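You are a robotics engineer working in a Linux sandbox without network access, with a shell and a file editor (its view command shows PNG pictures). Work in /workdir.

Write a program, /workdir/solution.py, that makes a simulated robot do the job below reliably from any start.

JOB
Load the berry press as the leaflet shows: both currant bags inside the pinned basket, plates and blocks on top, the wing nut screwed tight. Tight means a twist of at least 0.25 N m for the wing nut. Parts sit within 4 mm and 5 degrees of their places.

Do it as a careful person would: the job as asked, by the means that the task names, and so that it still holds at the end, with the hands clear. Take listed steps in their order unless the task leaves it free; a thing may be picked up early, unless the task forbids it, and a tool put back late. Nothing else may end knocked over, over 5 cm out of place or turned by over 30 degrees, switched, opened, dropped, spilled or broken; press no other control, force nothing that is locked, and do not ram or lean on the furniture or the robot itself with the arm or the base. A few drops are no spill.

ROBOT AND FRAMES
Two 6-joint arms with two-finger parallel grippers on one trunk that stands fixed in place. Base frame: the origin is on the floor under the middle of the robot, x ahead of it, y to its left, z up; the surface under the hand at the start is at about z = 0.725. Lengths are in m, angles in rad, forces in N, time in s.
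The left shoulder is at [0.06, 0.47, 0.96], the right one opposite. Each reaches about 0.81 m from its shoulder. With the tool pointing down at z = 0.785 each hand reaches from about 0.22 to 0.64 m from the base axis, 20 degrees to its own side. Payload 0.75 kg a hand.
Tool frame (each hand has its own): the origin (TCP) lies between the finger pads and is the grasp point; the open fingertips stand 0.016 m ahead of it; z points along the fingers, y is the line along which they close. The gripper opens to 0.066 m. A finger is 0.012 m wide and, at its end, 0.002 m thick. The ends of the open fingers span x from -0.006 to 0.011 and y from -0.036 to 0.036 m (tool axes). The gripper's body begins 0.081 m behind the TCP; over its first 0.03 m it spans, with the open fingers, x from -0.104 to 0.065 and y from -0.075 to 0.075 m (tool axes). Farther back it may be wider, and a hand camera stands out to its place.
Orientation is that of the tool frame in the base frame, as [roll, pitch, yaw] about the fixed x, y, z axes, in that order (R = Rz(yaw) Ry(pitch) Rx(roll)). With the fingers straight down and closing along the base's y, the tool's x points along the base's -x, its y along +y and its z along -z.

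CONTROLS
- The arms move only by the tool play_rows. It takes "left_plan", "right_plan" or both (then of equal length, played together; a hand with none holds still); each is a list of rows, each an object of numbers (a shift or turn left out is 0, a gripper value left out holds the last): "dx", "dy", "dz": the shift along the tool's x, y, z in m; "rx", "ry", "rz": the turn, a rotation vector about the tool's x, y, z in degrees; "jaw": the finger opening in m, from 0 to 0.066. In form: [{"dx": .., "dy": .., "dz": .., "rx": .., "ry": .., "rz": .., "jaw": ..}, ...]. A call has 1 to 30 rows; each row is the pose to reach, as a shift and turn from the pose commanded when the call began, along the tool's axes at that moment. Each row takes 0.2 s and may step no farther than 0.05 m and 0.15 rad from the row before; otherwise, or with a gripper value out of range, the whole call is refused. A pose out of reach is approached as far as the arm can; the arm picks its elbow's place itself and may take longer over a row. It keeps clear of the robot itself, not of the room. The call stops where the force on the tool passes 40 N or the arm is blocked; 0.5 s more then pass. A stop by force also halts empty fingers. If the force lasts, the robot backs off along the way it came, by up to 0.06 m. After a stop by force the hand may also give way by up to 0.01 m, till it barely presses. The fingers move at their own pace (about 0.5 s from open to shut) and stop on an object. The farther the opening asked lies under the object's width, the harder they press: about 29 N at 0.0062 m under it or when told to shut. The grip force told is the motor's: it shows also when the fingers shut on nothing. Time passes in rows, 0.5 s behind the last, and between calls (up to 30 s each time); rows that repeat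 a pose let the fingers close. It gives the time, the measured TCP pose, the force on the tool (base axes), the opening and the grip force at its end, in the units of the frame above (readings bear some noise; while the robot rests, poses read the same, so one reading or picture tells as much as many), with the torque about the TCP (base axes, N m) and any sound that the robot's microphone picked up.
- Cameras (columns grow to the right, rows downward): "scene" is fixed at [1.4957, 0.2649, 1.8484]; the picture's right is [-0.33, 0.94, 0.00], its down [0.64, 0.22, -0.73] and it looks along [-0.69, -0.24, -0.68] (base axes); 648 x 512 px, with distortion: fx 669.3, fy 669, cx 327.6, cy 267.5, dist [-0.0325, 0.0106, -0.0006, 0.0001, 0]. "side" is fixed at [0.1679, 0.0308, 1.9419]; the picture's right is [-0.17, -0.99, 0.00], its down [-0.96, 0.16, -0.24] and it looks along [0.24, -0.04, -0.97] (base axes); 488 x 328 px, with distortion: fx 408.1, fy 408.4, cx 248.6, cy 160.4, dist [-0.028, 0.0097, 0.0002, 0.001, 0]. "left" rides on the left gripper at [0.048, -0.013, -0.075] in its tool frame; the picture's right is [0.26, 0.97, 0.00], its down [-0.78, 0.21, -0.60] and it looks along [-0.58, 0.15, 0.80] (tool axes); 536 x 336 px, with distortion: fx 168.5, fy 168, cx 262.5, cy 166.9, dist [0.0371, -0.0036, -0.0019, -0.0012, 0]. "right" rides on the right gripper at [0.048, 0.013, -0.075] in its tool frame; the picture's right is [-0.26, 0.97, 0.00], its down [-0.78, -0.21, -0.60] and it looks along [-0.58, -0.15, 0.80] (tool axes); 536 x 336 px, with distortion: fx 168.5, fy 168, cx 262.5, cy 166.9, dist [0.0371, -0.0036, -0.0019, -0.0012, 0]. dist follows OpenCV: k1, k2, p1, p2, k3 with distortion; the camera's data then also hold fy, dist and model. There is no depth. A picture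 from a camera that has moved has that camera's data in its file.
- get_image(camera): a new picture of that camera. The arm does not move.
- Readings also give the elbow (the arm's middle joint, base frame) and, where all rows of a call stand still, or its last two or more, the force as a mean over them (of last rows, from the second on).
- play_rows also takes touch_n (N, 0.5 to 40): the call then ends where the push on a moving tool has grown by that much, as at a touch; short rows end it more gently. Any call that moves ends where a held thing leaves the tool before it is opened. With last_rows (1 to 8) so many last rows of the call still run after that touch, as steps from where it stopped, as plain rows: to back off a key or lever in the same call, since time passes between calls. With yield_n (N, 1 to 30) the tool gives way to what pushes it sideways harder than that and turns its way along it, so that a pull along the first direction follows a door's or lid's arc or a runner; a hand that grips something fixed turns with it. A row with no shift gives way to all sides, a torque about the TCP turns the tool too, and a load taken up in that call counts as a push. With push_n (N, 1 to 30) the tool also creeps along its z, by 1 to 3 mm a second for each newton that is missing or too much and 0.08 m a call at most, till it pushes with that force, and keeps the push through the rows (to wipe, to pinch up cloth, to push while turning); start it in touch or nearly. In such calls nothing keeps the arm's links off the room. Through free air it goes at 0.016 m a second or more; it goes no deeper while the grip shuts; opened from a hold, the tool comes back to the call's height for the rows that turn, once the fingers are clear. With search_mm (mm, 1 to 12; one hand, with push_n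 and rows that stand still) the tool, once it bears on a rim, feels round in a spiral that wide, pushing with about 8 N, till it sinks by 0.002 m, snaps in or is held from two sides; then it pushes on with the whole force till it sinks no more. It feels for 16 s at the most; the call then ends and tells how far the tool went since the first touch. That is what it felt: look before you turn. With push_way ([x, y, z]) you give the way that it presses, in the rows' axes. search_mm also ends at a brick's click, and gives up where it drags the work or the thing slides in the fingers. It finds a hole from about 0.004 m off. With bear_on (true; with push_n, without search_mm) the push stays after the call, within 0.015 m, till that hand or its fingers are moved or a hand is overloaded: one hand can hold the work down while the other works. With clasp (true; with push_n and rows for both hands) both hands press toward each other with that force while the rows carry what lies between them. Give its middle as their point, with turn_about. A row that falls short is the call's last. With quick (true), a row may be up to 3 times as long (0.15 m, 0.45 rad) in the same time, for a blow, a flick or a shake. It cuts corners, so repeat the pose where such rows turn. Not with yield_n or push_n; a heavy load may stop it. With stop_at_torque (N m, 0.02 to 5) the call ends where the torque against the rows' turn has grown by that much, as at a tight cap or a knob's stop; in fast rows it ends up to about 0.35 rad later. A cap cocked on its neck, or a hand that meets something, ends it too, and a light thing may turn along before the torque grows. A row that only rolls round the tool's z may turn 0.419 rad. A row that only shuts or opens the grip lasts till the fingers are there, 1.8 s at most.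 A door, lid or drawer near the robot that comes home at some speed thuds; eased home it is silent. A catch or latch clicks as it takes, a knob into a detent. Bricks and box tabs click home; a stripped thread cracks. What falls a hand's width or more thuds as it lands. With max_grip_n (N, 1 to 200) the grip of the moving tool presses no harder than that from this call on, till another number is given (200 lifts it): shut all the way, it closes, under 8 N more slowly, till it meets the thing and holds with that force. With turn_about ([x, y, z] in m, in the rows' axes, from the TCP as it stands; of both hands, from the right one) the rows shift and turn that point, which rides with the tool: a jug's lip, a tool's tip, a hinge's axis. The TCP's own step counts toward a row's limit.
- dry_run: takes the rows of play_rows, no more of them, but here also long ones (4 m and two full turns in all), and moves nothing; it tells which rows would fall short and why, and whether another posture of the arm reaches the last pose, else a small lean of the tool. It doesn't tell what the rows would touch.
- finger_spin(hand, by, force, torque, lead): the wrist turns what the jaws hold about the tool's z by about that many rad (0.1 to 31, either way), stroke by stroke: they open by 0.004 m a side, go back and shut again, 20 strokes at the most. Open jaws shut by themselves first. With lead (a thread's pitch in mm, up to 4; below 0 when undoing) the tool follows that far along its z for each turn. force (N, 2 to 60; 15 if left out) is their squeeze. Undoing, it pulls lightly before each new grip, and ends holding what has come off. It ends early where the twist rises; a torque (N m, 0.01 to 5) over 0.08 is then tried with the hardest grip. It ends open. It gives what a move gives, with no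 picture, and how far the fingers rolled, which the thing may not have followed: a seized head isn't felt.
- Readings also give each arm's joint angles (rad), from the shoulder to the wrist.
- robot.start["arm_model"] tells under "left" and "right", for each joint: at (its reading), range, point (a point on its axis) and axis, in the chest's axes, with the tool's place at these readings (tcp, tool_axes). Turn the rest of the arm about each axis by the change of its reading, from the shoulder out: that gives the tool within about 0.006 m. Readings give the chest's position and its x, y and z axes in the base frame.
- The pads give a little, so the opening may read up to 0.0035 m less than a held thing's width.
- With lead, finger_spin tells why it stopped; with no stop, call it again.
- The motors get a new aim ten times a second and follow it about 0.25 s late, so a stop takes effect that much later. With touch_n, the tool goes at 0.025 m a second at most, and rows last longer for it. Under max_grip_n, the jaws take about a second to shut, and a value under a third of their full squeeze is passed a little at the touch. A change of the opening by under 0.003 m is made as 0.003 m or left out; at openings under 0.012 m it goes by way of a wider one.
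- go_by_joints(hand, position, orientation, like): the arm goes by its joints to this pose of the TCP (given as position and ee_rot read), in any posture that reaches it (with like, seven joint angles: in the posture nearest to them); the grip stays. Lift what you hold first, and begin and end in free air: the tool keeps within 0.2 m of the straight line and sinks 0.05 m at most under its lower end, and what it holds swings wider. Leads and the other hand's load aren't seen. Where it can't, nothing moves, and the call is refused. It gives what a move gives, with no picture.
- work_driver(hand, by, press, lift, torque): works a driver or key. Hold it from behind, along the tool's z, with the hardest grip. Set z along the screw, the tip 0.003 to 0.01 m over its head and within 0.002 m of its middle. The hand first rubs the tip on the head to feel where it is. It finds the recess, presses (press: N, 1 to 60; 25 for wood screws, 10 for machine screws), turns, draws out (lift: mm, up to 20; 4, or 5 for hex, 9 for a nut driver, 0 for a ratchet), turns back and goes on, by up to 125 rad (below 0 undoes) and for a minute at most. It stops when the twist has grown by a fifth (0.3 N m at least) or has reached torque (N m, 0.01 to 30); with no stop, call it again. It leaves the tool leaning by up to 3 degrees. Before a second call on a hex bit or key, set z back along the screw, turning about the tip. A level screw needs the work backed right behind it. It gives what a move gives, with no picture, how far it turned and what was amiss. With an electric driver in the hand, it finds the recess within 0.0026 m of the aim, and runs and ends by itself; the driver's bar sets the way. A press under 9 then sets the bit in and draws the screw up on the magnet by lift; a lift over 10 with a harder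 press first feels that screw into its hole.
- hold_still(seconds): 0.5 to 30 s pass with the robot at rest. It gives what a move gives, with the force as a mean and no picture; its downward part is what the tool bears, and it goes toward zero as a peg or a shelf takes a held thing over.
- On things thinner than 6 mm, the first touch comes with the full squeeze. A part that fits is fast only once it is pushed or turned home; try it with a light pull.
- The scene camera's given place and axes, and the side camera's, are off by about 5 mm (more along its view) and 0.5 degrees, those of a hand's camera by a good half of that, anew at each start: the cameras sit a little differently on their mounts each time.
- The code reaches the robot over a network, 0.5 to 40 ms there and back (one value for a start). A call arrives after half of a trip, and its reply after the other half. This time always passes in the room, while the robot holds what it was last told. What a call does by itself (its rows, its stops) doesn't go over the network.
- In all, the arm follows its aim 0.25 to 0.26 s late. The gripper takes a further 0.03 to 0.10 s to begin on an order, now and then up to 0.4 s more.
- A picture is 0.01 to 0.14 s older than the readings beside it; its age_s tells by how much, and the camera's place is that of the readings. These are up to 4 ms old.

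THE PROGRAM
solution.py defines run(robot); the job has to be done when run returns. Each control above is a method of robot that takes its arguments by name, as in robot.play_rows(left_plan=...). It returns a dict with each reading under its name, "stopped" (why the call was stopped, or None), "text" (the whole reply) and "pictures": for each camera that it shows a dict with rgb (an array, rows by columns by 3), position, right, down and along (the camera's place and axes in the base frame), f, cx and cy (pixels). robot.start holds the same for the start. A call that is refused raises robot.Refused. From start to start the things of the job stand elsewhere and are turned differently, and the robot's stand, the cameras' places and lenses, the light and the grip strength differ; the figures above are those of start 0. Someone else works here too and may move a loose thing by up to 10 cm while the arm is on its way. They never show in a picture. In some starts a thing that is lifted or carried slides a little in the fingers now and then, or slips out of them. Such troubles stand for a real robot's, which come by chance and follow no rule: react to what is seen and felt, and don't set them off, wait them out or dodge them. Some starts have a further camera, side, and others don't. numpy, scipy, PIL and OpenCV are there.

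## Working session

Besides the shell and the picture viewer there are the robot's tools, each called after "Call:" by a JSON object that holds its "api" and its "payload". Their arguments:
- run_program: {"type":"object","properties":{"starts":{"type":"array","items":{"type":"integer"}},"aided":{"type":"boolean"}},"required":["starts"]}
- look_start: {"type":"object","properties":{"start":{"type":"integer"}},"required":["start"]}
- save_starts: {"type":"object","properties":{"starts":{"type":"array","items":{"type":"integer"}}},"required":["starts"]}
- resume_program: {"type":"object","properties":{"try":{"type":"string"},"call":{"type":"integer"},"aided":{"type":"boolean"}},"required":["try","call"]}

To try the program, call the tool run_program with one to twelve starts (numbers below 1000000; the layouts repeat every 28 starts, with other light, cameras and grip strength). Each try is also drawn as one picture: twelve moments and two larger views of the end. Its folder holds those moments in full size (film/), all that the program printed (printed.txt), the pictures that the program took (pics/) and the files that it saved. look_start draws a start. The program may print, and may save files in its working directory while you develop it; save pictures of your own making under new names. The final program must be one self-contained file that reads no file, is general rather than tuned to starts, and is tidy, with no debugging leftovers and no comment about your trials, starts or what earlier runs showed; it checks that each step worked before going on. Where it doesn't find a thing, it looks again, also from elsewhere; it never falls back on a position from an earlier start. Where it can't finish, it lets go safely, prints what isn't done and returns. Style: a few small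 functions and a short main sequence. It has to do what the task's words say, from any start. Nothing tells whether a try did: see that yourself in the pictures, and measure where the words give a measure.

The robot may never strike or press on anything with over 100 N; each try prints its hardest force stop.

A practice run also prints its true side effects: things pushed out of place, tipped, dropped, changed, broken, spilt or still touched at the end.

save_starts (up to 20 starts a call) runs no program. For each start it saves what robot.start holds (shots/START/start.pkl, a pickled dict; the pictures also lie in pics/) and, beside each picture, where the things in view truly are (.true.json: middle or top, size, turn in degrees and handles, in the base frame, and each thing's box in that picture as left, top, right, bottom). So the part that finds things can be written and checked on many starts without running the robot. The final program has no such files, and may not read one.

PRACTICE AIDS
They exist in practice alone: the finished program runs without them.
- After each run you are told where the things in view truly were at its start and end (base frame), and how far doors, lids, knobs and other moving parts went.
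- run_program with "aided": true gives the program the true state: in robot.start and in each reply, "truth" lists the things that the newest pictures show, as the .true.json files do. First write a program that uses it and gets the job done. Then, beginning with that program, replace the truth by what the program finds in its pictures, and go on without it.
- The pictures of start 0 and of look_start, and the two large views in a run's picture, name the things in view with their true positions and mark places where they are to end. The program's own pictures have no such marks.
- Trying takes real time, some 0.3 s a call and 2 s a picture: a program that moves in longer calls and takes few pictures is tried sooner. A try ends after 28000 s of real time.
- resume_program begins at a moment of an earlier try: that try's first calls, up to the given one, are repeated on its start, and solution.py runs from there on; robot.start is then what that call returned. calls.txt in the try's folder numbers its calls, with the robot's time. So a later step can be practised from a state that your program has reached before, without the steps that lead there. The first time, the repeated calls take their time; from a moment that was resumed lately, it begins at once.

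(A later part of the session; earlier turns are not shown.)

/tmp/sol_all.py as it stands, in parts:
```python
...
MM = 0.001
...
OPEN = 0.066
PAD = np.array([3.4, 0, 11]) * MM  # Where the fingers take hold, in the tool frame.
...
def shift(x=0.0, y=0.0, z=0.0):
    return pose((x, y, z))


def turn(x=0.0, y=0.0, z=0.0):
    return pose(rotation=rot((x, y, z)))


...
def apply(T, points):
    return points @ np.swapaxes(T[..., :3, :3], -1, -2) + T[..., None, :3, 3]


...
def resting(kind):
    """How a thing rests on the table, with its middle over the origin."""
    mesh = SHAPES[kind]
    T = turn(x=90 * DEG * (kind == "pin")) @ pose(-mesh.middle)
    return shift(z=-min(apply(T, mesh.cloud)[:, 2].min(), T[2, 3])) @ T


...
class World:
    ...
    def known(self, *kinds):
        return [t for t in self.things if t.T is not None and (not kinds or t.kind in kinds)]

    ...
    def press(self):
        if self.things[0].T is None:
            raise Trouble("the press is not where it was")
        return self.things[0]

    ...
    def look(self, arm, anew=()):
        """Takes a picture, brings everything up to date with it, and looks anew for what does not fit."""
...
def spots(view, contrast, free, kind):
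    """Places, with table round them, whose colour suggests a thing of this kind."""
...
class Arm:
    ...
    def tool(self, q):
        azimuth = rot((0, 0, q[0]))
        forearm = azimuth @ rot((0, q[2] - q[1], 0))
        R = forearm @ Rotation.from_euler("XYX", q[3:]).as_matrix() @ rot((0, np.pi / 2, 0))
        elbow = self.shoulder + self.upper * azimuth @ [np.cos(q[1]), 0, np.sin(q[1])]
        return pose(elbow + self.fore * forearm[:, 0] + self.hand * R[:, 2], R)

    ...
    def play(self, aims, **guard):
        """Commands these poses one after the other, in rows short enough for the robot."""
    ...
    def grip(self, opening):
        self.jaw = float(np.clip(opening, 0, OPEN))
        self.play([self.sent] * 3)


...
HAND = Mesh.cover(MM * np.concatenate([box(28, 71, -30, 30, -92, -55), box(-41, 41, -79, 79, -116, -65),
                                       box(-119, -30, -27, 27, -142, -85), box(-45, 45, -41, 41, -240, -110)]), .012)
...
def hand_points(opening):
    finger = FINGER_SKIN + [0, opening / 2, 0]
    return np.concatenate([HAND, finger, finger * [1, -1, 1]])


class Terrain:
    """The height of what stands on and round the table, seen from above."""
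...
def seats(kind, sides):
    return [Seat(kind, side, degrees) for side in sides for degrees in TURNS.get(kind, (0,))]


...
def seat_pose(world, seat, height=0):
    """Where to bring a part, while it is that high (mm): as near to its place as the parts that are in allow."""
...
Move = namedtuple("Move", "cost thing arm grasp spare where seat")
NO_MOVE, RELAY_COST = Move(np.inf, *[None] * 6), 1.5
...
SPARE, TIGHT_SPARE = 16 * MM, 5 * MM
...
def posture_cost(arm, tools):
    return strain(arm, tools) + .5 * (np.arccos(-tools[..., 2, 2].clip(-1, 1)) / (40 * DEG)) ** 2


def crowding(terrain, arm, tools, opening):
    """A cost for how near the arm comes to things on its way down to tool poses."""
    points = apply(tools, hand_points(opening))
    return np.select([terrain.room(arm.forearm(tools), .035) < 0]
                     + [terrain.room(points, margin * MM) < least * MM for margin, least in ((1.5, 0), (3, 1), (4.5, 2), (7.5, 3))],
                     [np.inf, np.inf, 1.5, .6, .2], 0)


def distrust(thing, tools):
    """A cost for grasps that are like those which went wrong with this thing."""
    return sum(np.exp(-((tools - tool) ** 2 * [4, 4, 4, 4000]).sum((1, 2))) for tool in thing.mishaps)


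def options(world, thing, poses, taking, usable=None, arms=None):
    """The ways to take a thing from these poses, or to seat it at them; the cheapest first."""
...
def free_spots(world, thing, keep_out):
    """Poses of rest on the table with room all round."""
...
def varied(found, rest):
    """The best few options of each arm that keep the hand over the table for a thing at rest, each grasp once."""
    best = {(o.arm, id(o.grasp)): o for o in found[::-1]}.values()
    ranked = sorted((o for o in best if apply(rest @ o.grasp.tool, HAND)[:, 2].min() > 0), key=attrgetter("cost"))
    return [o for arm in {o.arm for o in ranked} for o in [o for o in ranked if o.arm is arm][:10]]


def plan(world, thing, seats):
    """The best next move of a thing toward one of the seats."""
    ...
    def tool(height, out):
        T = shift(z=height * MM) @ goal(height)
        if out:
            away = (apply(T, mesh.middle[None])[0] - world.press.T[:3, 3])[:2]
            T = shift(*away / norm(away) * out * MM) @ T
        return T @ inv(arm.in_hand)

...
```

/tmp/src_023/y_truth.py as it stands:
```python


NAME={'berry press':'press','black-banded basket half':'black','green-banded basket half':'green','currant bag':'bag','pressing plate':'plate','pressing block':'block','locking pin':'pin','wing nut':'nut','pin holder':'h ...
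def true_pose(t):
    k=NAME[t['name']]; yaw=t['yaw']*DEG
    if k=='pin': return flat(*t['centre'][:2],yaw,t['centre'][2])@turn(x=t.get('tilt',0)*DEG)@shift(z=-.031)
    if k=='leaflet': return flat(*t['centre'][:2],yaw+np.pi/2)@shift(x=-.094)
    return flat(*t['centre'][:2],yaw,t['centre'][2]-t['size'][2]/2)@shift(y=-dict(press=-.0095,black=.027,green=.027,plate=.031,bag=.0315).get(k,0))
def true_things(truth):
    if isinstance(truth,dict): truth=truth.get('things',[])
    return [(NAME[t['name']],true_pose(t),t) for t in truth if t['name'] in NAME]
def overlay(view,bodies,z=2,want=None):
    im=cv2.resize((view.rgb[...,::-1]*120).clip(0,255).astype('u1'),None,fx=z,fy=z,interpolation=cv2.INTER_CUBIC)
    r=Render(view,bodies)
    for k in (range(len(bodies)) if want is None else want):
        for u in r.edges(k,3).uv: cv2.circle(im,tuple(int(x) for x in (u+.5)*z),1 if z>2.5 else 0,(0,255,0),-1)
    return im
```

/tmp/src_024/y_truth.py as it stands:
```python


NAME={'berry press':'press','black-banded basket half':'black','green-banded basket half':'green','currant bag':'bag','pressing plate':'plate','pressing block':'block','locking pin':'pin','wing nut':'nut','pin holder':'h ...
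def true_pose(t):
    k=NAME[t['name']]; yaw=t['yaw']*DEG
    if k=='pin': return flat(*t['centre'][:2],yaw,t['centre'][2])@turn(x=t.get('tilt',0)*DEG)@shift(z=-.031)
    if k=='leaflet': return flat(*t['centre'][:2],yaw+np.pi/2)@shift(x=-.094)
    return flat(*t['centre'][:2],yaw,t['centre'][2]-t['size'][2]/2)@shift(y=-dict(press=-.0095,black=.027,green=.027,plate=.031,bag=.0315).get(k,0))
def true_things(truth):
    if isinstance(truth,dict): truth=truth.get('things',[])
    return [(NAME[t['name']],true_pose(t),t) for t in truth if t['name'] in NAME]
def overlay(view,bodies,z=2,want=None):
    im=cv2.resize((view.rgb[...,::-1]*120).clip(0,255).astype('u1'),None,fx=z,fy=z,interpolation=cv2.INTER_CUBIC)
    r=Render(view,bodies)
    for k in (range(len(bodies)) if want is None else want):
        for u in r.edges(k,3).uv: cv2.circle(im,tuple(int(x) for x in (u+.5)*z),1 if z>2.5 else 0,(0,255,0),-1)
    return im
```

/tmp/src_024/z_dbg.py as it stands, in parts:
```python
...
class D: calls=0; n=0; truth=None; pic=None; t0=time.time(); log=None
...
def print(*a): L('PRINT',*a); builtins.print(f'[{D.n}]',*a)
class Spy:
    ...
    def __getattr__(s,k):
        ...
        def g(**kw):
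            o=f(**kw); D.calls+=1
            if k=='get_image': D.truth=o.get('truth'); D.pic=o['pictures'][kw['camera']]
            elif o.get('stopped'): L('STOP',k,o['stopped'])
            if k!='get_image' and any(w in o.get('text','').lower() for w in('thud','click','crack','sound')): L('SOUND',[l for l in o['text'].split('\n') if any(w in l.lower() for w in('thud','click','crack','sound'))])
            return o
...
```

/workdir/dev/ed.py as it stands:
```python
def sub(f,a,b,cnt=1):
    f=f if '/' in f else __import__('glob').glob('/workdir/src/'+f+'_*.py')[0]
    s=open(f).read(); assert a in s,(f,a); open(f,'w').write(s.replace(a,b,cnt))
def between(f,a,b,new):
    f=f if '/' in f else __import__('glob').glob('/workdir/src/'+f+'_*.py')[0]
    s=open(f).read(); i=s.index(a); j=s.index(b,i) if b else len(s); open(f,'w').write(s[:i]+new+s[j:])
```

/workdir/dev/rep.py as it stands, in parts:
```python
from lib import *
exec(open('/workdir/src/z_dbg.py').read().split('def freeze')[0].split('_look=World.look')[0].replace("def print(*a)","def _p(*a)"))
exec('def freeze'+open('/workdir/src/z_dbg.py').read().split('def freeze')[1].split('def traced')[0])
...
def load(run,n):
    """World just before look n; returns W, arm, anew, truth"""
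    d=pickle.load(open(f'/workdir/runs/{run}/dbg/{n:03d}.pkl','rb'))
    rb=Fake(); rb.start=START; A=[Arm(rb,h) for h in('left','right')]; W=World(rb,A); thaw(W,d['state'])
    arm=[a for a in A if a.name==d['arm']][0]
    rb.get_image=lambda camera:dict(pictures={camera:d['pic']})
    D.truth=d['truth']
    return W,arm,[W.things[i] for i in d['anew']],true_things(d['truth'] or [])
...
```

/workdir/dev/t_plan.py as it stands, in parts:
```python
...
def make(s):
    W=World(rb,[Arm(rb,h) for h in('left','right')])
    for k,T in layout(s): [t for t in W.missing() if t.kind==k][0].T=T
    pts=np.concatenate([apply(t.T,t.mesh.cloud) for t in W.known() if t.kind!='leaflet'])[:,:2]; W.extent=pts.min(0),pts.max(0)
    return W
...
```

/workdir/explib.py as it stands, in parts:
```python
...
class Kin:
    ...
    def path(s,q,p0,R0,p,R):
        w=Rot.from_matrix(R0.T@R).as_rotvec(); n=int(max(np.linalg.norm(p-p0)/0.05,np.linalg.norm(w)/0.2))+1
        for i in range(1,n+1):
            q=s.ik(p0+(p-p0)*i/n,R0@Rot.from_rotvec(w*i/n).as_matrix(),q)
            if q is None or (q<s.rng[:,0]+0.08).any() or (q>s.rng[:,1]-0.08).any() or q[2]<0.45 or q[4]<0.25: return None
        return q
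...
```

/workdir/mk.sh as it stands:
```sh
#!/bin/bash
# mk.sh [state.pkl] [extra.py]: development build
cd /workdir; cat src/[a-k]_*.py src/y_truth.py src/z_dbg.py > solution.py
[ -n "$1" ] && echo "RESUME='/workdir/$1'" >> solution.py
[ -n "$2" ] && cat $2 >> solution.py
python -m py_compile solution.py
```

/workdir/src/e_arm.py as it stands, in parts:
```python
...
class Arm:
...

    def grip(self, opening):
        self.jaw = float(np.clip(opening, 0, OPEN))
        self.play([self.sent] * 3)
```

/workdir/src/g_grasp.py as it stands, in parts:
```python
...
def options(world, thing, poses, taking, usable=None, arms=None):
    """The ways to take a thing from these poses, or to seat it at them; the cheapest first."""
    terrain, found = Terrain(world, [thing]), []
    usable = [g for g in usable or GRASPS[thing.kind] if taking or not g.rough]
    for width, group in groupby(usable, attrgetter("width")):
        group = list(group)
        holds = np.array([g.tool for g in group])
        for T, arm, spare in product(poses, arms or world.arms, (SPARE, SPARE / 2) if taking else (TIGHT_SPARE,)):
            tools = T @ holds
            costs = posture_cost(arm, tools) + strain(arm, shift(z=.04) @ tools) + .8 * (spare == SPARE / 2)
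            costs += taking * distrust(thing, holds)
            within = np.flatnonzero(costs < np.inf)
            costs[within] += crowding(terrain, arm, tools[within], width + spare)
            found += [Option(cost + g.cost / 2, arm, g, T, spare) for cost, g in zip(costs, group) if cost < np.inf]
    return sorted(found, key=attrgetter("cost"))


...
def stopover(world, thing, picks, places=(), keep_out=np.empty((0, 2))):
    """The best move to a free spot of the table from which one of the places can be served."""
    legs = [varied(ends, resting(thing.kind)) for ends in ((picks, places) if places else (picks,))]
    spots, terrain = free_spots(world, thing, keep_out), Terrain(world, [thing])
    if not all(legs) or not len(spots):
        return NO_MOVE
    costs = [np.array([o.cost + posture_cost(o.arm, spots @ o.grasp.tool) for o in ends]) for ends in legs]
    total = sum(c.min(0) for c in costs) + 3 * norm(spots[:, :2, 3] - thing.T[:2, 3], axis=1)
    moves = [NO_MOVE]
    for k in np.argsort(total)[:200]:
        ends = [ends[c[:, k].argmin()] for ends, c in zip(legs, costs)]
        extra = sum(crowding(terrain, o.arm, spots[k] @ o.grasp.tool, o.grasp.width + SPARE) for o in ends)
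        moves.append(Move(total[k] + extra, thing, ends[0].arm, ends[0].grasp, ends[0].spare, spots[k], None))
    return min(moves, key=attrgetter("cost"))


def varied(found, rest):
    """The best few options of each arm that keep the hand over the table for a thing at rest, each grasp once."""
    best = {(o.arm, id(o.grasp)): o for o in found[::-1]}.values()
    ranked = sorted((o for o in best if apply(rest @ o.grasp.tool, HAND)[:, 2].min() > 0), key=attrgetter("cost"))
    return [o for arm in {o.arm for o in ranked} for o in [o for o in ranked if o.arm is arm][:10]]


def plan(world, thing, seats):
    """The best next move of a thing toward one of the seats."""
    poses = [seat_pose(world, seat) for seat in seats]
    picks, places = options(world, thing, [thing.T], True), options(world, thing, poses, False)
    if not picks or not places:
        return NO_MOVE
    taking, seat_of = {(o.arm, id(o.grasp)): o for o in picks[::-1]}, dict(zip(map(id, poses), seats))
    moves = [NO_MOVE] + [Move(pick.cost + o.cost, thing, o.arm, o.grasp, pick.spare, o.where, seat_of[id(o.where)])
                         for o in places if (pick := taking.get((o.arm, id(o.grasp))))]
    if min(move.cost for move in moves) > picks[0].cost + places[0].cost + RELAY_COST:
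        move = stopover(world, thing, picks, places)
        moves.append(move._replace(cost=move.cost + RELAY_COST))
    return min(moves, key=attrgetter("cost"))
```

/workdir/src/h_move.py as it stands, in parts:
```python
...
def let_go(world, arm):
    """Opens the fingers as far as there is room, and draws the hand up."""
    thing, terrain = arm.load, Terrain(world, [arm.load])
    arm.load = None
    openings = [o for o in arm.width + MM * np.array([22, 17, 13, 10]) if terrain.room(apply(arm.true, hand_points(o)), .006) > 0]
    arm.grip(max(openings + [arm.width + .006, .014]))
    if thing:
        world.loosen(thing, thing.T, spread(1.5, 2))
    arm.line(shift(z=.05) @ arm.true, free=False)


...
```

```bash
cd /workdir && cat > dev/t_x.py <<'E'
from rep import *
import collections
W,arm,anew,TT=load('024_start144',188); W.look(arm,anew)
t=[t for t in W.known('block') if t not in W.placed.values()][0]
free=seats('block',[1]); poses=[seat_pose(W,s) for s in free]
picks=options(W,t,[t.T],True); places=options(W,t,poses,False)
for n,os_ in(('picks',picks),('places',places)):
    print(n,collections.Counter(o.arm.name for o in os_)); [print('  ',o.arm.name,round(o.cost,2),apply(o.grasp.tool,PAD[None])[0]*1e3,o.grasp.tool[:3,2]) for o in os_[:4]+[o for o in os_ if o.arm.name=='right'][:4]]
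m=plan(W,t,free); print(m.cost,m.arm and m.arm.name,m.seat)
sp=free_spots(W,t,np.empty((0,2))); print(len(sp),W.extent)
legs=[varied(e,resting('block')) for e in(picks,places)]
costs=[np.array([o.cost+posture_cost(o.arm,sp@o.grasp.tool) for o in ends]) for ends in legs]
total=sum(c.min(0) for c in costs); print((total<np.inf).sum(),[(c.min(0)<np.inf).sum() for c in costs])
terrain=Terrain(W,[t])
for k in np.argsort(total)[:200:20]:
    ends=[e[c[:,k].argmin()] for e,c in zip(legs,costs)]
    print(sp[k][:2,3],total[k].round(2),[(o.arm.name,float(crowding(terrain,o.arm,sp[k]@o.grasp.tool,o.grasp.width+SPARE))) for o in ends])
E
./py dev/t_x.py
```

```text
picks Counter({'right': 474})
   right 0.0 [ 0.  0. 17.] [ 0.  0. -1.]
   right 0.01 [ 0.  0. 17.] [ 0.    0.09 -1.  ]
   right 0.01 [ 0.  0. 17.] [-0.   -0.09 -1.  ]
   right 0.02 [ 0. -6. 17.] [ 0.  0. -1.]
   right 0.0 [ 0.  0. 17.] [ 0.  0. -1.]
   right 0.01 [ 0.  0. 17.] [ 0.    0.09 -1.  ]
   right 0.01 [ 0.  0. 17.] [-0.   -0.09 -1.  ]
   right 0.02 [ 0. -6. 17.] [ 0.  0. -1.]
places Counter({'left': 172})
   left 0.33 [  0. -18.  17.] [ 0.    0.34 -0.94]
   left 0.33 [ 0. 18. 17.] [-0.   -0.34 -0.94]
   left 0.33 [  0. -24.  17.] [ 0.    0.09 -1.  ]
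   left 0.33 [ 0. 24. 17.] [-0.   -0.09 -1.  ]
inf None None
4596 (array([ 0.29, -0.54]), array([0.73, 0.42]))
6 [np.int64(2296), np.int64(1200)]
[ 0.32 -0.15] 0.57 [('right', inf), ('left', inf)]
[0.68 0.36] inf [('right', 0.0), ('left', 0.0)]
[ 0.32 -0.36] inf [('right', 0.0), ('left', 0.0)]
[ 0.32 -0.42] inf [('right', 0.0), ('left', 0.0)]
[0.32 0.18] inf [('right', 0.0), ('left', 0.0)]
[ 0.35 -0.51] inf [('right', 0.0), ('left', inf)]
[0.32 0.33] inf [('right', 0.0), ('left', 0.0)]
[ 0.35 -0.48] inf [('right', 0.0), ('left', 0.0)]
[ 0.35 -0.48] inf [('right', 0.0), ('left', inf)]
[ 0.35 -0.42] inf [('right', 0.0), ('left', inf)]
```

```bash
cd /workdir && cat > /tmp/e3.py <<'E'
import sys; sys.path.insert(0,'dev')
from ed import *
between('g','def varied(','def plan(','''def varied(found, rest):
    """Of each arm the best options, unlike in their slant, that keep the hand over the table for a thing at rest."""
    clear = [o for o in found if apply(rest @ o.grasp.tool, HAND)[:, 2].min() > 0]
    best = {(o.arm, *np.round(o.grasp.tool[:3, 1:3] * 5).ravel()): o for o in clear[::-1]}.values()
    ranked = sorted(best, key=attrgetter("cost"))
    return [o for arm in {o.arm for o in ranked} for o in [o for o in ranked if o.arm is arm][:30]]


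''')
sub('g','            costs += taking * distrust(thing, holds)','            costs += distrust(thing, holds) / 2')
between('e','    def grip(self, opening):','','''    def grip(self, opening):
        """Moves the fingers, once the hand no longer bears down on anything."""
        for _ in range(8):
            if self.reply[self.name + "_wrist_force"][2] > 11:
                self.play([shift(z=MM) @ self.sent])
        self.jaw = float(np.clip(opening, 0, OPEN))
        self.play([self.sent] * 3)
''')
sub('h','hand_points(o)), .006) > 0]','hand_points(o)), .006) > .003]')
sub('/workdir/src/z_dbg.py',"            if k!='get_image' and any(","            if k=='play_rows': builtins.print(D.calls,D.n,*[np.round(o[h+'_wrist_force']).astype(int) for h in('left','right') if h+'_plan' in kw],file=open('forces.txt','a'))\n            if k!='get_image' and any(")
E
python /tmp/e3.py; time ./py dev/t_x.py | tail -12; cat dev/t_seq.py
```

```text
4596 (array([ 0.29, -0.54]), array([0.73, 0.42]))
153 [np.int64(3005), np.int64(1416)]
[ 0.32 -0.15] 0.58 [('right', 0.0), ('left', inf)]
[ 0.32 -0.15] 1.05 [('right', inf), ('left', inf)]
[ 0.32 -0.21] 1.69 [('right', 0.0), ('left', inf)]
[ 0.35 -0.18] 1.98 [('right', 0.0), ('left', 0.2)]
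[ 0.32 -0.18] 2.19 [('right', 0.0), ('left', inf)]
[0.32 0.18] 2.39 [('right', inf), ('left', 0.0)]
[ 0.56 -0.03] 3.33 [('right', 0.6), ('left', inf)]
[ 0.56 -0.06] 4.19 [('right', 0.0), ('left', inf)]
[ 0.71 -0.48] inf [('right', 0.0), ('left', 0.0)]
[0.68 0.33] inf [('right', 0.0), ('left', 0.0)]
from t_plan import *
def go(s):
    W=make(s); out=[]; press=W.things[0]; t0=time.time()
    for _ in range(6):
        spot=best_spot(W)
        there=norm(spot-press.T[:2,3])<.02
        bl,sw=in_the_way(W,spot); bl=([] if there else bl)+hemmed_in(W,spot); sw=np.r_[sw, spot + 1.3 * (sw[-len(sw) // 6:] - spot)]
        if there and not bl: break
        if bl:
            m=stopover(W,bl[0],options(W,bl[0],[bl[0].T],True),keep_out=sw); out.append(f'aside-{bl[0].kind}:{m.cost:.1f}')
            if m.thing is None: break
            m.thing.T=m.where
        else: out.append(f'drag{(spot-press.T[:2,3])*100//1}->{spot}'); press.T=shift(*spot-press.T[:2,3])@press.T
    for kind in SIDES:
        for _ in SIDES[kind]:
            for k in range(4):
                free=seats(kind,[s for s in SIDES[kind] if (kind,s) not in W.placed])
                m=min((plan(W,t,free) for t in W.known(kind) if t not in W.placed.values()),key=lambda m:m.cost)
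                if m.thing is None:
                    t=[t for t in W.known(kind) if t not in W.placed.values()][0]; out.append(f'FAIL-{kind}@{t.middle[:2]}'); t.T=seat_pose(W,free[0]); W.placed[kind,free[0].side]=t; break
                out.append(f"{kind[:3] if m.seat else kind[:3].upper()}{m.arm.name[0]}{m.cost:.1f}"); m.thing.T=m.where
                if m.seat: W.placed[kind,m.seat.side]=m.thing; break
            else: out.append('LOOP'); print(s,*out,flush=True); return
    print(s,*out,f'{time.time()-t0:.0f}s',flush=True)
if __name__=='__main__':
  for s in sys.argv[1:]: go(int(s))
real	0m6.729s
user	0m6.273s
sys	0m0.276s
```

```bash
cd /workdir && cat > /tmp/e4.py <<'E'
import sys; sys.path.insert(0,'dev')
from ed import *
between('g','    costs = [np.array([o.cost + posture_cost(o.arm, spots','def varied(','''    costs = [np.array([o.cost + posture_cost(o.arm, spots @ o.grasp.tool) for o in ends]) for ends in legs]
    ways = 3 * norm(spots[:, :2, 3] - thing.T[:2, 3], axis=1)

    def best(ends, costs, spot):
        likely = [ends[k]._replace(cost=costs[k]) for k in np.argsort(costs)[:4]]
        return min((o._replace(cost=o.cost + crowding(terrain, o.arm, spot @ o.grasp.tool, o.grasp.width + SPARE))
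                    for o in likely), key=attrgetter("cost"))

    move, least = NO_MOVE, ways + sum(c.min(0) for c in costs)
    for k in np.argsort(least)[:300]:
        if least[k] < move.cost:
            first, *_ = ends = [best(ends, c[:, k], spots[k]) for ends, c in zip(legs, costs)]
            cost = ways[k] + sum(o.cost for o in ends)
            if cost < move.cost:
                move = Move(cost, thing, first.arm, first.grasp, first.spare, spots[k], None)
    return move


''')
sub('/workdir/dev/t_seq.py',"press.T=shift(*spot-press.T[:2,3])@press.T","press.T=shift(*spot-press.T[:2,3]+rng.normal(size=2)*.007)@press.T@turn(z=rng.normal()*.3)")
sub('/workdir/dev/t_seq.py',"W=make(s); out=[];","W=make(s); rng=np.random.default_rng(s); out=[];")
E
python /tmp/e4.py; time ./py dev/t_x.py | grep -v "^ \|^\["; cat dev/t_plan.py | head -12; ./mk.sh
(for p in 0 1; do OMP_NUM_THREADS=1 PYTHONPATH=dev nohup python dev/t_seq.py $(seq $((28+p)) 2 83) > /tmp/seq$p.txt 2>&1 & done) 
```

```text
picks Counter({'right': 474})
places Counter({'left': 172})
3.254736452996853 right None
4596 (array([ 0.29, -0.54]), array([0.73, 0.42]))
153 [np.int64(3005), np.int64(1416)]
from lib import *
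class Fake: pass
rb=Fake(); rb.start=pickle.load(open('runs/014_start0/survey.pkl','rb'))[1]
def make(s):
    W=World(rb,[Arm(rb,h) for h in('left','right')])
    for k,T in layout(s): [t for t in W.missing() if t.kind==k][0].T=T
    pts=np.concatenate([apply(t.T,t.mesh.cloud) for t in W.known() if t.kind!='leaflet'])[:,:2]; W.extent=pts.min(0),pts.max(0)
    return W
def say(o): 
    t=o.where@o.grasp.tool
    return f"{o.arm.name[0]}{o.cost:.1f}{'r' if o.grasp.rough else ''}"
if __name__=='__main__':
real	0m8.617s
user	0m6.749s
sys	0m0.336s
```

Call:
{"api": "run_program", "payload": {"starts": [156,157,158,159,144,148,162,163,164,165,166,167], "aided": true}}

```text
start 156: the program ran to its end; ended at 1906 s after 800 calls; force stops 0; side effects: none; picture: runs/026_start156/film.png
truly, at the start (base frame, m): berry press middle [0.564, 0.034, 0.812], turned -92.0 degrees; black-banded basket half middle [0.624, 0.284, 0.775], turned -103.0 degrees; green-banded basket half middle [0.42, 0.309, 0.775], turned 150.0 degrees; currant bag middle [0.599, -0.182, 0.761], turned 71.0 degrees; pressing plate middle [0.612, -0.312, 0.742], turned 7.0 degrees; pressing block middle [0.403, 0.058, 0.737], turned 161.0 degrees; locking pin middle [0.412, 0.183, 0.733], turned 3.0 degrees; currant bag middle [0.434, -0.151, 0.761], turned 76.0 degrees; pressing plate middle [0.457, -0.326, 0.742], turned -111.0 degrees; pressing block middle [0.333, -0.244, 0.737], turned -114.0 degrees; locking pin middle [0.687, 0.328, 0.733], turned 7.0 degrees; wing nut middle [0.544, 0.505, 0.745], turned -106.0 degrees; pin holder middle [0.44, 0.435, 0.742], turned 0.0 degrees
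truly, at the end (base frame, m): berry press middle [0.412, 0.032, 0.812], turned -85.0 degrees; black-banded basket half middle [0.45, 0.036, 0.809], turned -85.0 degrees; green-banded basket half middle [0.393, 0.03, 0.809], turned 95.0 degrees; currant bag middle [0.39, 0.031, 0.795], turned 94.0 degrees; pressing plate middle [0.454, 0.037, 0.848], turned -86.0 degrees; pressing block middle [0.419, 0.053, 0.871], turned 97.0 degrees; locking pin middle [0.415, 0.11, 0.848], turned 31.0 degrees; currant bag middle [0.454, 0.034, 0.795], turned -86.0 degrees; pressing plate middle [0.39, 0.03, 0.848], turned 95.0 degrees; pressing block middle [0.424, 0.013, 0.871], turned 97.0 degrees; locking pin middle [0.428, -0.044, 0.848], turned 93.0 degrees; wing nut middle [0.422, 0.033, 0.902], turned 116.0 degrees; pin holder middle [0.44, 0.435, 0.742], turned 0.0 degrees
[170] Trying again: the fingers did not get round the pin

start 157: the program ran to its end; ended at 1518 s after 668 calls; force stops 0; side effects: none; picture: runs/026_start157/film.png
truly, at the start (base frame, m): berry press middle [0.401, -0.1, 0.812], turned -90.0 degrees; black-banded basket half middle [0.426, 0.116, 0.775], turned -135.0 degrees; green-banded basket half middle [0.509, 0.375, 0.775], turned -89.0 degrees; currant bag middle [0.272, -0.329, 0.761], turned 39.0 degrees; pressing plate middle [0.563, -0.437, 0.742], turned -141.0 degrees; pressing block middle [0.225, -0.109, 0.737], turned -35.0 degrees; locking pin middle [0.252, 0.264, 0.733], turned -38.0 degrees; currant bag middle [0.453, -0.3, 0.761], turned -167.0 degrees; pressing plate middle [0.371, -0.474, 0.742], turned -150.0 degrees; pressing block middle [0.235, -0.488, 0.737], turned 43.0 degrees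; locking pin middle [0.4, 0.368, 0.733], turned 168.0 degrees; wing nut middle [0.652, 0.211, 0.745], turned 96.0 degrees; pin holder middle [0.34, 0.285, 0.742], turned 0.0 degrees
truly, at the end (base frame, m): berry press middle [0.363, -0.038, 0.812], turned -100.0 degrees; black-banded basket half middle [0.4, -0.045, 0.809], turned -100.0 degrees; green-banded basket half middle [0.345, -0.035, 0.809], turned 80.0 degrees; currant bag middle [0.405, -0.047, 0.795], turned -99.0 degrees; pressing plate middle [0.404, -0.046, 0.848], turned -101.0 degrees; pressing block middle [0.374, -0.017, 0.871], turned -103.0 degrees; locking pin middle [0.358, -0.116, 0.848], turned 75.0 degrees; currant bag middle [0.341, -0.032, 0.795], turned 79.0 degrees; pressing plate middle [0.343, -0.032, 0.848], turned 79.0 degrees; pressing block middle [0.37, -0.06, 0.871], turned -101.0 degrees; locking pin middle [0.386, 0.036, 0.848], turned -19.0 degrees; wing nut middle [0.372, -0.04, 0.902], turned 85.0 degrees; pin holder middle [0.34, 0.285, 0.742], turned 0.0 degrees
[55] The bag sits badly and is taken again.

start 158: the program ran to its end; ended at 1641 s after 722 calls; force stops 0; side effects: none; picture: runs/026_start158/film.png
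truly, at the start (base frame, m): berry press middle [0.488, -0.091, 0.812], turned -101.0 degrees; black-banded basket half middle [0.556, 0.358, 0.775], turned 102.0 degrees; green-banded basket half middle [0.422, 0.138, 0.775], turned 8.0 degrees; currant bag middle [0.516, -0.3, 0.761], turned 7.0 degrees; pressing plate middle [0.745, -0.404, 0.742], turned 143.0 degrees; pressing block middle [0.297, -0.239, 0.737], turned 18.0 degrees; locking pin middle [0.58, 0.141, 0.733], turned 37.0 degrees; currant bag middle [0.301, -0.072, 0.761], turned -95.0 degrees; pressing plate middle [0.587, -0.422, 0.742], turned 117.0 degrees; pressing block middle [0.373, -0.4, 0.737], turned -124.0 degrees; locking pin middle [0.332, 0.292, 0.733], turned -19.0 degrees; wing nut middle [0.265, 0.175, 0.745], turned -45.0 degrees; pin holder middle [0.391, 0.285, 0.742], turned 1.0 degrees
truly, at the end (base frame, m): berry press middle [0.387, -0.015, 0.812], turned -111.0 degrees; black-banded basket half middle [0.423, -0.028, 0.809], turned -111.0 degrees; green-banded basket half middle [0.37, -0.007, 0.809], turned 69.0 degrees; currant bag middle [0.366, -0.007, 0.795], turned 69.0 degrees; pressing plate middle [0.368, -0.006, 0.848], turned 69.0 degrees; pressing block middle [0.404, 0.002, 0.871], turned 69.0 degrees; locking pin middle [0.424, 0.054, 0.848], turned -26.0 degrees; currant bag middle [0.427, -0.029, 0.795], turned -111.0 degrees; pressing plate middle [0.427, -0.029, 0.848], turned -111.0 degrees; pressing block middle [0.391, -0.037, 0.871], turned 69.0 degrees; locking pin middle [0.369, -0.09, 0.848], turned 75.0 degrees; wing nut middle [0.396, -0.019, 0.902], turned 117.0 degrees; pin holder middle [0.393, 0.284, 0.742], turned 0.0 degrees
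[101] Trying again: the pin is not where it was

start 159: the program ran to its end; ended at 1571 s after 673 calls; force stops 0; side effects: none; picture: runs/026_start159/film.png
truly, at the start (base frame, m): berry press middle [0.558, 0.007, 0.812], turned -84.0 degrees; black-banded basket half middle [0.547, 0.259, 0.775], turned -90.0 degrees; green-banded basket half middle [0.38, 0.299, 0.775], turned -1.0 degrees; currant bag middle [0.485, -0.196, 0.761], turned -151.0 degrees; pressing plate middle [0.635, -0.39, 0.742], turned 40.0 degrees; pressing block middle [0.354, 0.048, 0.737], turned -160.0 degrees; locking pin middle [0.679, 0.354, 0.733], turned -90.0 degrees; currant bag middle [0.306, -0.05, 0.761], turned 161.0 degrees; pressing plate middle [0.37, -0.352, 0.742], turned 121.0 degrees; pressing block middle [0.336, -0.177, 0.737], turned -33.0 degrees; locking pin middle [0.432, 0.2, 0.733], turned -64.0 degrees; wing nut middle [0.697, 0.482, 0.745], turned -82.0 degrees; pin holder middle [0.44, 0.385, 0.742], turned 0.0 degrees
truly, at the end (base frame, m): berry press middle [0.385, 0.003, 0.812], turned -117.0 degrees; black-banded basket half middle [0.419, -0.013, 0.809], turned -117.0 degrees; green-banded basket half middle [0.367, 0.012, 0.809], turned 63.0 degrees; currant bag middle [0.421, -0.012, 0.795], turned -117.0 degrees; pressing plate middle [0.365, 0.016, 0.848], turned 62.0 degrees; pressing block middle [0.383, -0.016, 0.871], turned 64.0 degrees; locking pin middle [0.428, 0.068, 0.848], turned -18.0 degrees; currant bag middle [0.365, 0.014, 0.795], turned 62.0 degrees; pressing plate middle [0.422, -0.012, 0.848], turned -117.0 degrees; pressing block middle [0.403, 0.022, 0.871], turned -117.0 degrees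; locking pin middle [0.358, -0.069, 0.848], turned 41.0 degrees; wing nut middle [0.393, -0.002, 0.902], turned 142.0 degrees; pin holder middle [0.44, 0.385, 0.742], turned 0.0 degrees

start 144: the program ran to its end; ended at 1682 s after 749 calls; force stops 0; side effects: none; picture: runs/026_start144/film.png
truly, at the start (base frame, m): berry press middle [0.543, -0.107, 0.812], turned -100.0 degrees; black-banded basket half middle [0.599, 0.214, 0.775], turned -11.0 degrees; green-banded basket half middle [0.384, 0.117, 0.775], turned -51.0 degrees; currant bag middle [0.684, -0.381, 0.761], turned -3.0 degrees; pressing plate middle [0.569, -0.341, 0.742], turned 105.0 degrees; pressing block middle [0.342, -0.196, 0.737], turned 115.0 degrees; locking pin middle [0.585, 0.375, 0.733], turned -66.0 degrees; currant bag middle [0.351, -0.322, 0.761], turned -92.0 degrees; pressing plate middle [0.389, -0.507, 0.742], turned -131.0 degrees; pressing block middle [0.467, -0.335, 0.737], turned 155.0 degrees; locking pin middle [0.316, 0.272, 0.733], turned 46.0 degrees; wing nut middle [0.431, 0.389, 0.745], turned 16.0 degrees; pin holder middle [0.44, 0.285, 0.742], turned 0.0 degrees
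truly, at the end (base frame, m): berry press middle [0.396, 0.005, 0.812], turned -109.0 degrees; black-banded basket half middle [0.432, -0.007, 0.809], turned -109.0 degrees; green-banded basket half middle [0.379, 0.012, 0.809], turned 71.0 degrees; currant bag middle [0.436, -0.009, 0.795], turned -109.0 degrees; pressing plate middle [0.436, -0.007, 0.848], turned -109.0 degrees; pressing block middle [0.412, 0.024, 0.871], turned -109.0 degrees; locking pin middle [0.431, 0.075, 0.848], turned -26.0 degrees; currant bag middle [0.374, 0.013, 0.795], turned 72.0 degrees; pressing plate middle [0.376, 0.014, 0.848], turned 72.0 degrees; pressing block middle [0.401, -0.016, 0.871], turned -109.0 degrees; locking pin middle [0.38, -0.07, 0.848], turned 58.0 degrees; wing nut middle [0.405, 0.002, 0.902], turned 130.0 degrees; pin holder middle [0.44, 0.285, 0.742], turned 0.0 degrees
[67] Trying again: the fingers did not get round the bag
[123] Trying again: the left arm was stopped: stopped in row 5 (left hand): the held thing left the tool; the commanded pose is now the measured one

start 148: the program ran to its end; ended at 1575 s after 724 calls; force stops 0; side effects: none; picture: runs/026_start148/film.png
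truly, at the start (base frame, m): berry press middle [0.516, -0.039, 0.812], turned -92.0 degrees; black-banded basket half middle [0.579, 0.175, 0.775], turned -90.0 degrees; green-banded basket half middle [0.418, 0.195, 0.775], turned -87.0 degrees; currant bag middle [0.619, -0.214, 0.761], turned -144.0 degrees; pressing plate middle [0.533, -0.441, 0.742], turned 169.0 degrees; pressing block middle [0.402, -0.216, 0.737], turned 15.0 degrees; locking pin middle [0.312, 0.369, 0.733], turned 161.0 degrees; currant bag middle [0.38, -0.4, 0.761], turned -143.0 degrees; pressing plate middle [0.494, -0.308, 0.742], turned -70.0 degrees; pressing block middle [0.341, -0.138, 0.737], turned -174.0 degrees; locking pin middle [0.635, 0.326, 0.733], turned 1.0 degrees; wing nut middle [0.662, 0.436, 0.745], turned 46.0 degrees; pin holder middle [0.44, 0.335, 0.742], turned 0.0 degrees
truly, at the end (base frame, m): berry press middle [0.365, -0.026, 0.812], turned -97.0 degrees; black-banded basket half middle [0.404, -0.03, 0.809], turned -96.0 degrees; green-banded basket half middle [0.346, -0.025, 0.809], turned 84.0 degrees; currant bag middle [0.406, -0.03, 0.795], turned -96.0 degrees; pressing plate middle [0.344, -0.026, 0.848], turned 84.0 degrees; pressing block middle [0.375, -0.05, 0.871], turned 87.0 degrees; locking pin middle [0.384, 0.049, 0.848], turned 62.0 degrees; currant bag middle [0.343, -0.021, 0.795], turned 82.0 degrees; pressing plate middle [0.408, -0.03, 0.848], turned -95.0 degrees; pressing block middle [0.376, -0.007, 0.871], turned 88.0 degrees; locking pin middle [0.367, -0.104, 0.848], turned 67.0 degrees; wing nut middle [0.374, -0.027, 0.902], turned -116.0 degrees; pin holder middle [0.44, 0.335, 0.742], turned 0.0 degrees
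[40] Trying again: the right arm was stopped: stopped in row 10 (right hand): the held thing left the tool; the commanded pose is now the measured one
[74] The bag sits badly and is taken again.
[122] Trying again: the left arm was stopped: stopped in row 5 (left hand): the held thing left the tool; the commanded pose is now the measured one

start 162: the program ran to its end; ended at 830 s after 327 calls; force stops 0; side effects: none; picture: runs/026_start162/film.png
truly, at the start (base frame, m): berry press middle [0.434, -0.092, 0.812], turned -87.0 degrees; black-banded basket half middle [0.535, 0.141, 0.775], turned -88.0 degrees; green-banded basket half middle [0.426, 0.131, 0.775], turned 89.0 degrees; currant bag middle [0.534, -0.309, 0.761], turned -94.0 degrees; pressing plate middle [0.661, -0.463, 0.742], turned -167.0 degrees; pressing block middle [0.319, -0.298, 0.737], turned -16.0 degrees; locking pin middle [0.264, 0.093, 0.733], turned -6.0 degrees; currant bag middle [0.441, -0.294, 0.761], turned 53.0 degrees; pressing plate middle [0.452, -0.486, 0.742], turned 74.0 degrees; pressing block middle [0.632, -0.305, 0.737], turned 64.0 degrees; locking pin middle [0.296, 0.19, 0.733], turned -4.0 degrees; wing nut middle [0.607, 0.315, 0.745], turned 166.0 degrees; pin holder middle [0.39, 0.285, 0.742], turned 0.0 degrees; leaflet middle [0.757, -0.005, 0.858], turned -101.0 degrees
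truly, at the end (base frame, m): berry press middle [0.359, -0.044, 0.812], turned -92.0 degrees; black-banded basket half middle [0.523, 0.053, 0.775], turned -80.0 degrees; green-banded basket half middle [0.426, 0.131, 0.775], turned 89.0 degrees; currant bag middle [0.439, -0.081, 0.793], turned -109.0 degrees; pressing plate middle [0.661, -0.463, 0.742], turned -167.0 degrees; pressing block middle [0.319, -0.298, 0.737], turned -16.0 degrees; locking pin middle [0.264, 0.093, 0.733], turned -6.0 degrees; currant bag middle [0.338, -0.045, 0.795], turned 89.0 degrees; pressing plate middle [0.452, -0.486, 0.742], turned 74.0 degrees; pressing block middle [0.632, -0.305, 0.737], turned 64.0 degrees; locking pin middle [0.296, 0.19, 0.733], turned -4.0 degrees; wing nut middle [0.607, 0.315, 0.745], turned 166.0 degrees; pin holder middle [0.39, 0.285, 0.742], turned 0.0 degrees
[68] Trying again: the black does not go down into its place
[73] The bag sits badly and is taken again.
[76] Trying again: the right arm was stopped: stopped in row 7 (right hand): the held thing left the tool; the commanded pose is now the measured one
[139] Not done: the bag is not to be found. Still to go in: bag, black, green, pin, pin, plate, plate, block, block, nut. Nut tight: False.

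start 163: the program ran to its end; ended at 1357 s after 596 calls; force stops 0; side effects: none; picture: runs/026_start163/film.png
truly, at the start (base frame, m): berry press middle [0.471, -0.009, 0.812], turned -87.0 degrees; black-banded basket half middle [0.591, 0.241, 0.775], turned -76.0 degrees; green-banded basket half middle [0.345, 0.218, 0.775], turned 145.0 degrees; currant bag middle [0.691, -0.283, 0.761], turned 41.0 degrees; pressing plate middle [0.513, -0.382, 0.742], turned 13.0 degrees; pressing block middle [0.281, -0.091, 0.737], turned 157.0 degrees; locking pin middle [0.29, 0.366, 0.733], turned 129.0 degrees; currant bag middle [0.442, -0.21, 0.761], turned 81.0 degrees; pressing plate middle [0.56, -0.227, 0.742], turned 175.0 degrees; pressing block middle [0.332, -0.353, 0.737], turned -109.0 degrees; locking pin middle [0.71, 0.356, 0.733], turned -75.0 degrees; wing nut middle [0.506, 0.397, 0.745], turned -95.0 degrees; pin holder middle [0.39, 0.385, 0.742], turned 0.0 degrees
truly, at the end (base frame, m): berry press middle [0.4, 0.032, 0.812], turned -81.0 degrees; black-banded basket half middle [0.438, 0.038, 0.809], turned -81.0 degrees; green-banded basket half middle [0.381, 0.028, 0.809], turned 99.0 degrees; currant bag middle [0.377, 0.029, 0.795], turned 99.0 degrees; pressing plate middle [0.378, 0.028, 0.848], turned 99.0 degrees; pressing block middle [0.405, 0.053, 0.871], turned -81.0 degrees; locking pin middle [0.42, -0.043, 0.848], turned 94.0 degrees; currant bag middle [0.442, 0.039, 0.795], turned -80.0 degrees; pressing plate middle [0.442, 0.039, 0.848], turned -81.0 degrees; pressing block middle [0.414, 0.014, 0.871], turned 100.0 degrees; locking pin middle [0.397, 0.109, 0.848], turned 3.0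 degrees; wing nut middle [0.409, 0.034, 0.902], turned 82.0 degrees; pin holder middle [0.39, 0.385, 0.742], turned 0.0 degrees

start 164: the program ran to its end; ended at 1525 s after 648 calls; force stops 0; side effects: none; picture: runs/026_start164/film.png
truly, at the start (base frame, m): berry press middle [0.484, 0.034, 0.812], turned -91.0 degrees; black-banded basket half middle [0.66, 0.369, 0.775], turned 100.0 degrees; green-banded basket half middle [0.48, 0.205, 0.775], turned -176.0 degrees; currant bag middle [0.555, -0.227, 0.761], turned 92.0 degrees; pressing plate middle [0.588, -0.392, 0.742], turned -59.0 degrees; pressing block middle [0.417, -0.445, 0.737], turned 103.0 degrees; locking pin middle [0.348, 0.459, 0.733], turned -79.0 degrees; currant bag middle [0.415, -0.187, 0.761], turned 158.0 degrees; pressing plate middle [0.281, -0.128, 0.742], turned 164.0 degrees; pressing block middle [0.326, -0.36, 0.737], turned 127.0 degrees; locking pin middle [0.344, 0.247, 0.733], turned -79.0 degrees; wing nut middle [0.507, 0.38, 0.745], turned -92.0 degrees; leaflet middle [0.713, -0.047, 0.858], turned -90.0 degrees
truly, at the end (base frame, m): berry press middle [0.386, 0.033, 0.812], turned -100.0 degrees; black-banded basket half middle [0.423, 0.026, 0.809], turned -100.0 degrees; green-banded basket half middle [0.367, 0.037, 0.809], turned 80.0 degrees; currant bag middle [0.366, 0.039, 0.795], turned 80.0 degrees; pressing plate middle [0.425, 0.027, 0.848], turned -101.0 degrees; pressing block middle [0.398, 0.055, 0.871], turned -102.0 degrees; locking pin middle [0.381, -0.043, 0.848], turned 78.0 degrees; currant bag middle [0.428, 0.025, 0.795], turned -100.0 degrees; pressing plate middle [0.365, 0.04, 0.848],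 turned 80.0 degrees; pressing block middle [0.393, 0.013, 0.871], turned -99.0 degrees; locking pin middle [0.408, 0.108, 0.848], turned -4.0 degrees; wing nut middle [0.395, 0.032, 0.902], turned 20.0 degrees; pin holder middle [0.39, 0.385, 0.742], turned 0.0 degrees
[28] Trying again: the bag is not where it was

start 165: the program ran to its end; ended at 1467 s after 638 calls; force stops 0; side effects: none; picture: runs/026_start165/film.png
truly, at the start (base frame, m): berry press middle [0.424, 0.011, 0.812], turned -90.0 degrees; black-banded basket half middle [0.536, 0.242, 0.775], turned 79.0 degrees; green-banded basket half middle [0.341, 0.218, 0.775], turned -20.0 degrees; currant bag middle [0.679, -0.322, 0.761], turned -168.0 degrees; pressing plate middle [0.576, -0.259, 0.742], turned 95.0 degrees; pressing block middle [0.39, -0.156, 0.737], turned 116.0 degrees; locking pin middle [0.291, 0.336, 0.733], turned 66.0 degrees; currant bag middle [0.452, -0.269, 0.761], turned -92.0 degrees; pressing plate middle [0.35, -0.366, 0.742], turned 169.0 degrees; pressing block middle [0.295, -0.15, 0.737], turned -178.0 degrees; locking pin middle [0.386, 0.323, 0.733], turned -94.0 degrees; wing nut middle [0.548, 0.407, 0.745], turned -134.0 degrees; pin holder middle [0.39, 0.385, 0.742], turned 0.0 degrees
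truly, at the end (base frame, m): berry press middle [0.381, 0.007, 0.812], turned -85.0 degrees; black-banded basket half middle [0.419, 0.01, 0.809], turned -85.0 degrees; green-banded basket half middle [0.362, 0.005, 0.809], turned 95.0 degrees; currant bag middle [0.36, 0.004, 0.795], turned 95.0 degrees; pressing plate middle [0.36, 0.006, 0.848], turned 95.0 degrees; pressing block middle [0.395, -0.014, 0.871], turned 93.0 degrees; locking pin middle [0.384, 0.084, 0.848], turned 5.0 degrees; currant bag middle [0.424, 0.011, 0.795], turned -85.0 degrees; pressing plate middle [0.422, 0.009, 0.848], turned -84.0 degrees; pressing block middle [0.388, 0.029, 0.871], turned 94.0 degrees; locking pin middle [0.397, -0.069, 0.848], turned 91.0 degrees; wing nut middle [0.391, 0.007, 0.902], turned 69.0 degrees; pin holder middle [0.39, 0.385, 0.742], turned 0.0 degrees
[36] Trying again: the bag is not where it was
[147] Trying again: the right arm was stopped: stopped in row 14 (right hand): the held thing left the tool; the commanded pose is now the measured one

start 166: the program ran to its end; ended at 1772 s after 737 calls; force stops 0; side effects: none; picture: runs/026_start166/film.png
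truly, at the start (base frame, m): berry press middle [0.49, -0.057, 0.812], turned -98.0 degrees; black-banded basket half middle [0.482, 0.159, 0.775], turned 158.0 degrees; green-banded basket half middle [0.309, 0.189, 0.775], turned -90.0 degrees; currant bag middle [0.664, -0.138, 0.761], turned -95.0 degrees; pressing plate middle [0.511, -0.282, 0.742], turned 64.0 degrees; pressing block middle [0.529, -0.411, 0.737], turned -63.0 degrees; locking pin middle [0.333, 0.319, 0.733], turned 84.0 degrees; currant bag middle [0.356, -0.336, 0.761], turned -104.0 degrees; pressing plate middle [0.673, -0.41, 0.742], turned 156.0 degrees; pressing block middle [0.311, -0.164, 0.737], turned 103.0 degrees; locking pin middle [0.319, 0.361, 0.733], turned -169.0 degrees; wing nut middle [0.636, 0.424, 0.745], turned 175.0 degrees; pin holder middle [0.44, 0.335, 0.742], turned 0.0 degrees
truly, at the end (base frame, m): berry press middle [0.394, 0.003, 0.812], turned -102.0 degrees; black-banded basket half middle [0.432, -0.004, 0.809], turned -102.0 degrees; green-banded basket half middle [0.375, 0.007, 0.809], turned 78.0 degrees; currant bag middle [0.434, -0.007, 0.795], turned -102.0 degrees; pressing plate middle [0.373, 0.009, 0.848], turned 78.0 degrees; pressing block middle [0.407, 0.023, 0.871], turned 78.0 degrees; locking pin middle [0.42, 0.077, 0.848], turned -20.0 degrees; currant bag middle [0.374, 0.007, 0.795], turned 79.0 degrees; pressing plate middle [0.436, -0.004, 0.848], turned -102.0 degrees; pressing block middle [0.399, -0.017, 0.871], turned -101.0 degrees; locking pin middle [0.387, -0.074, 0.848], turned 77.0 degrees; wing nut middle [0.404, 0.001, 0.902], turned 102.0 degrees; pin holder middle [0.441, 0.334, 0.742], turned 0.0 degrees

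start 167: the program ran to its end; ended at 1711 s after 755 calls; force stops 0; side effects: none; picture: runs/026_start167/film.png
truly, at the start (base frame, m): berry press middle [0.415, -0.14, 0.812], turned -1.0 degrees; black-banded basket half middle [0.479, 0.083, 0.775], turned 115.0 degrees; green-banded basket half middle [0.339, 0.08, 0.775], turned 91.0 degrees; currant bag middle [0.49, -0.575, 0.761], turned -155.0 degrees; pressing plate middle [0.628, -0.383, 0.742], turned 93.0 degrees; pressing block middle [0.243, -0.053, 0.737], turned -73.0 degrees; locking pin middle [0.501, 0.226, 0.733], turned 32.0 degrees; currant bag middle [0.265, -0.495, 0.761], turned 132.0 degrees; pressing plate middle [0.407, -0.406, 0.742], turned -17.0 degrees; pressing block middle [0.228, -0.191, 0.737], turned 36.0 degrees; locking pin middle [0.312, 0.208, 0.733], turned -113.0 degrees; wing nut middle [0.486, 0.35, 0.745], turned -129.0 degrees; pin holder middle [0.34, 0.285, 0.742], turned 0.0 degrees; leaflet middle [0.704, -0.035, 0.858], turned -97.0 degrees
truly, at the end (base frame, m): berry press middle [0.388, -0.031, 0.812], turned -28.0 degrees; black-banded basket half middle [0.407, 0.002, 0.809], turned -28.0 degrees; green-banded basket half middle [0.38, -0.048, 0.809], turned 152.0 degrees; currant bag middle [0.408, 0.006, 0.795], turned -29.0 degrees; pressing plate middle [0.41, 0.004, 0.848], turned -30.0 degrees; pressing block middle [0.375, -0.015, 0.871], turned 149.0 degrees; locking pin middle [0.461, -0.059, 0.848], turned -41.0 degrees; currant bag middle [0.377, -0.053, 0.795], turned 152.0 degrees; pressing plate middle [0.379, -0.05, 0.848], turned 151.0 degrees; pressing block middle [0.412, -0.032, 0.871], turned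 -30.0 degrees; locking pin middle [0.326, 0.012, 0.848], turned 60.0 degrees; wing nut middle [0.393, -0.023, 0.902], turned 53.0 degrees; pin holder middle [0.34, 0.285, 0.742], turned 0.0 degrees
```

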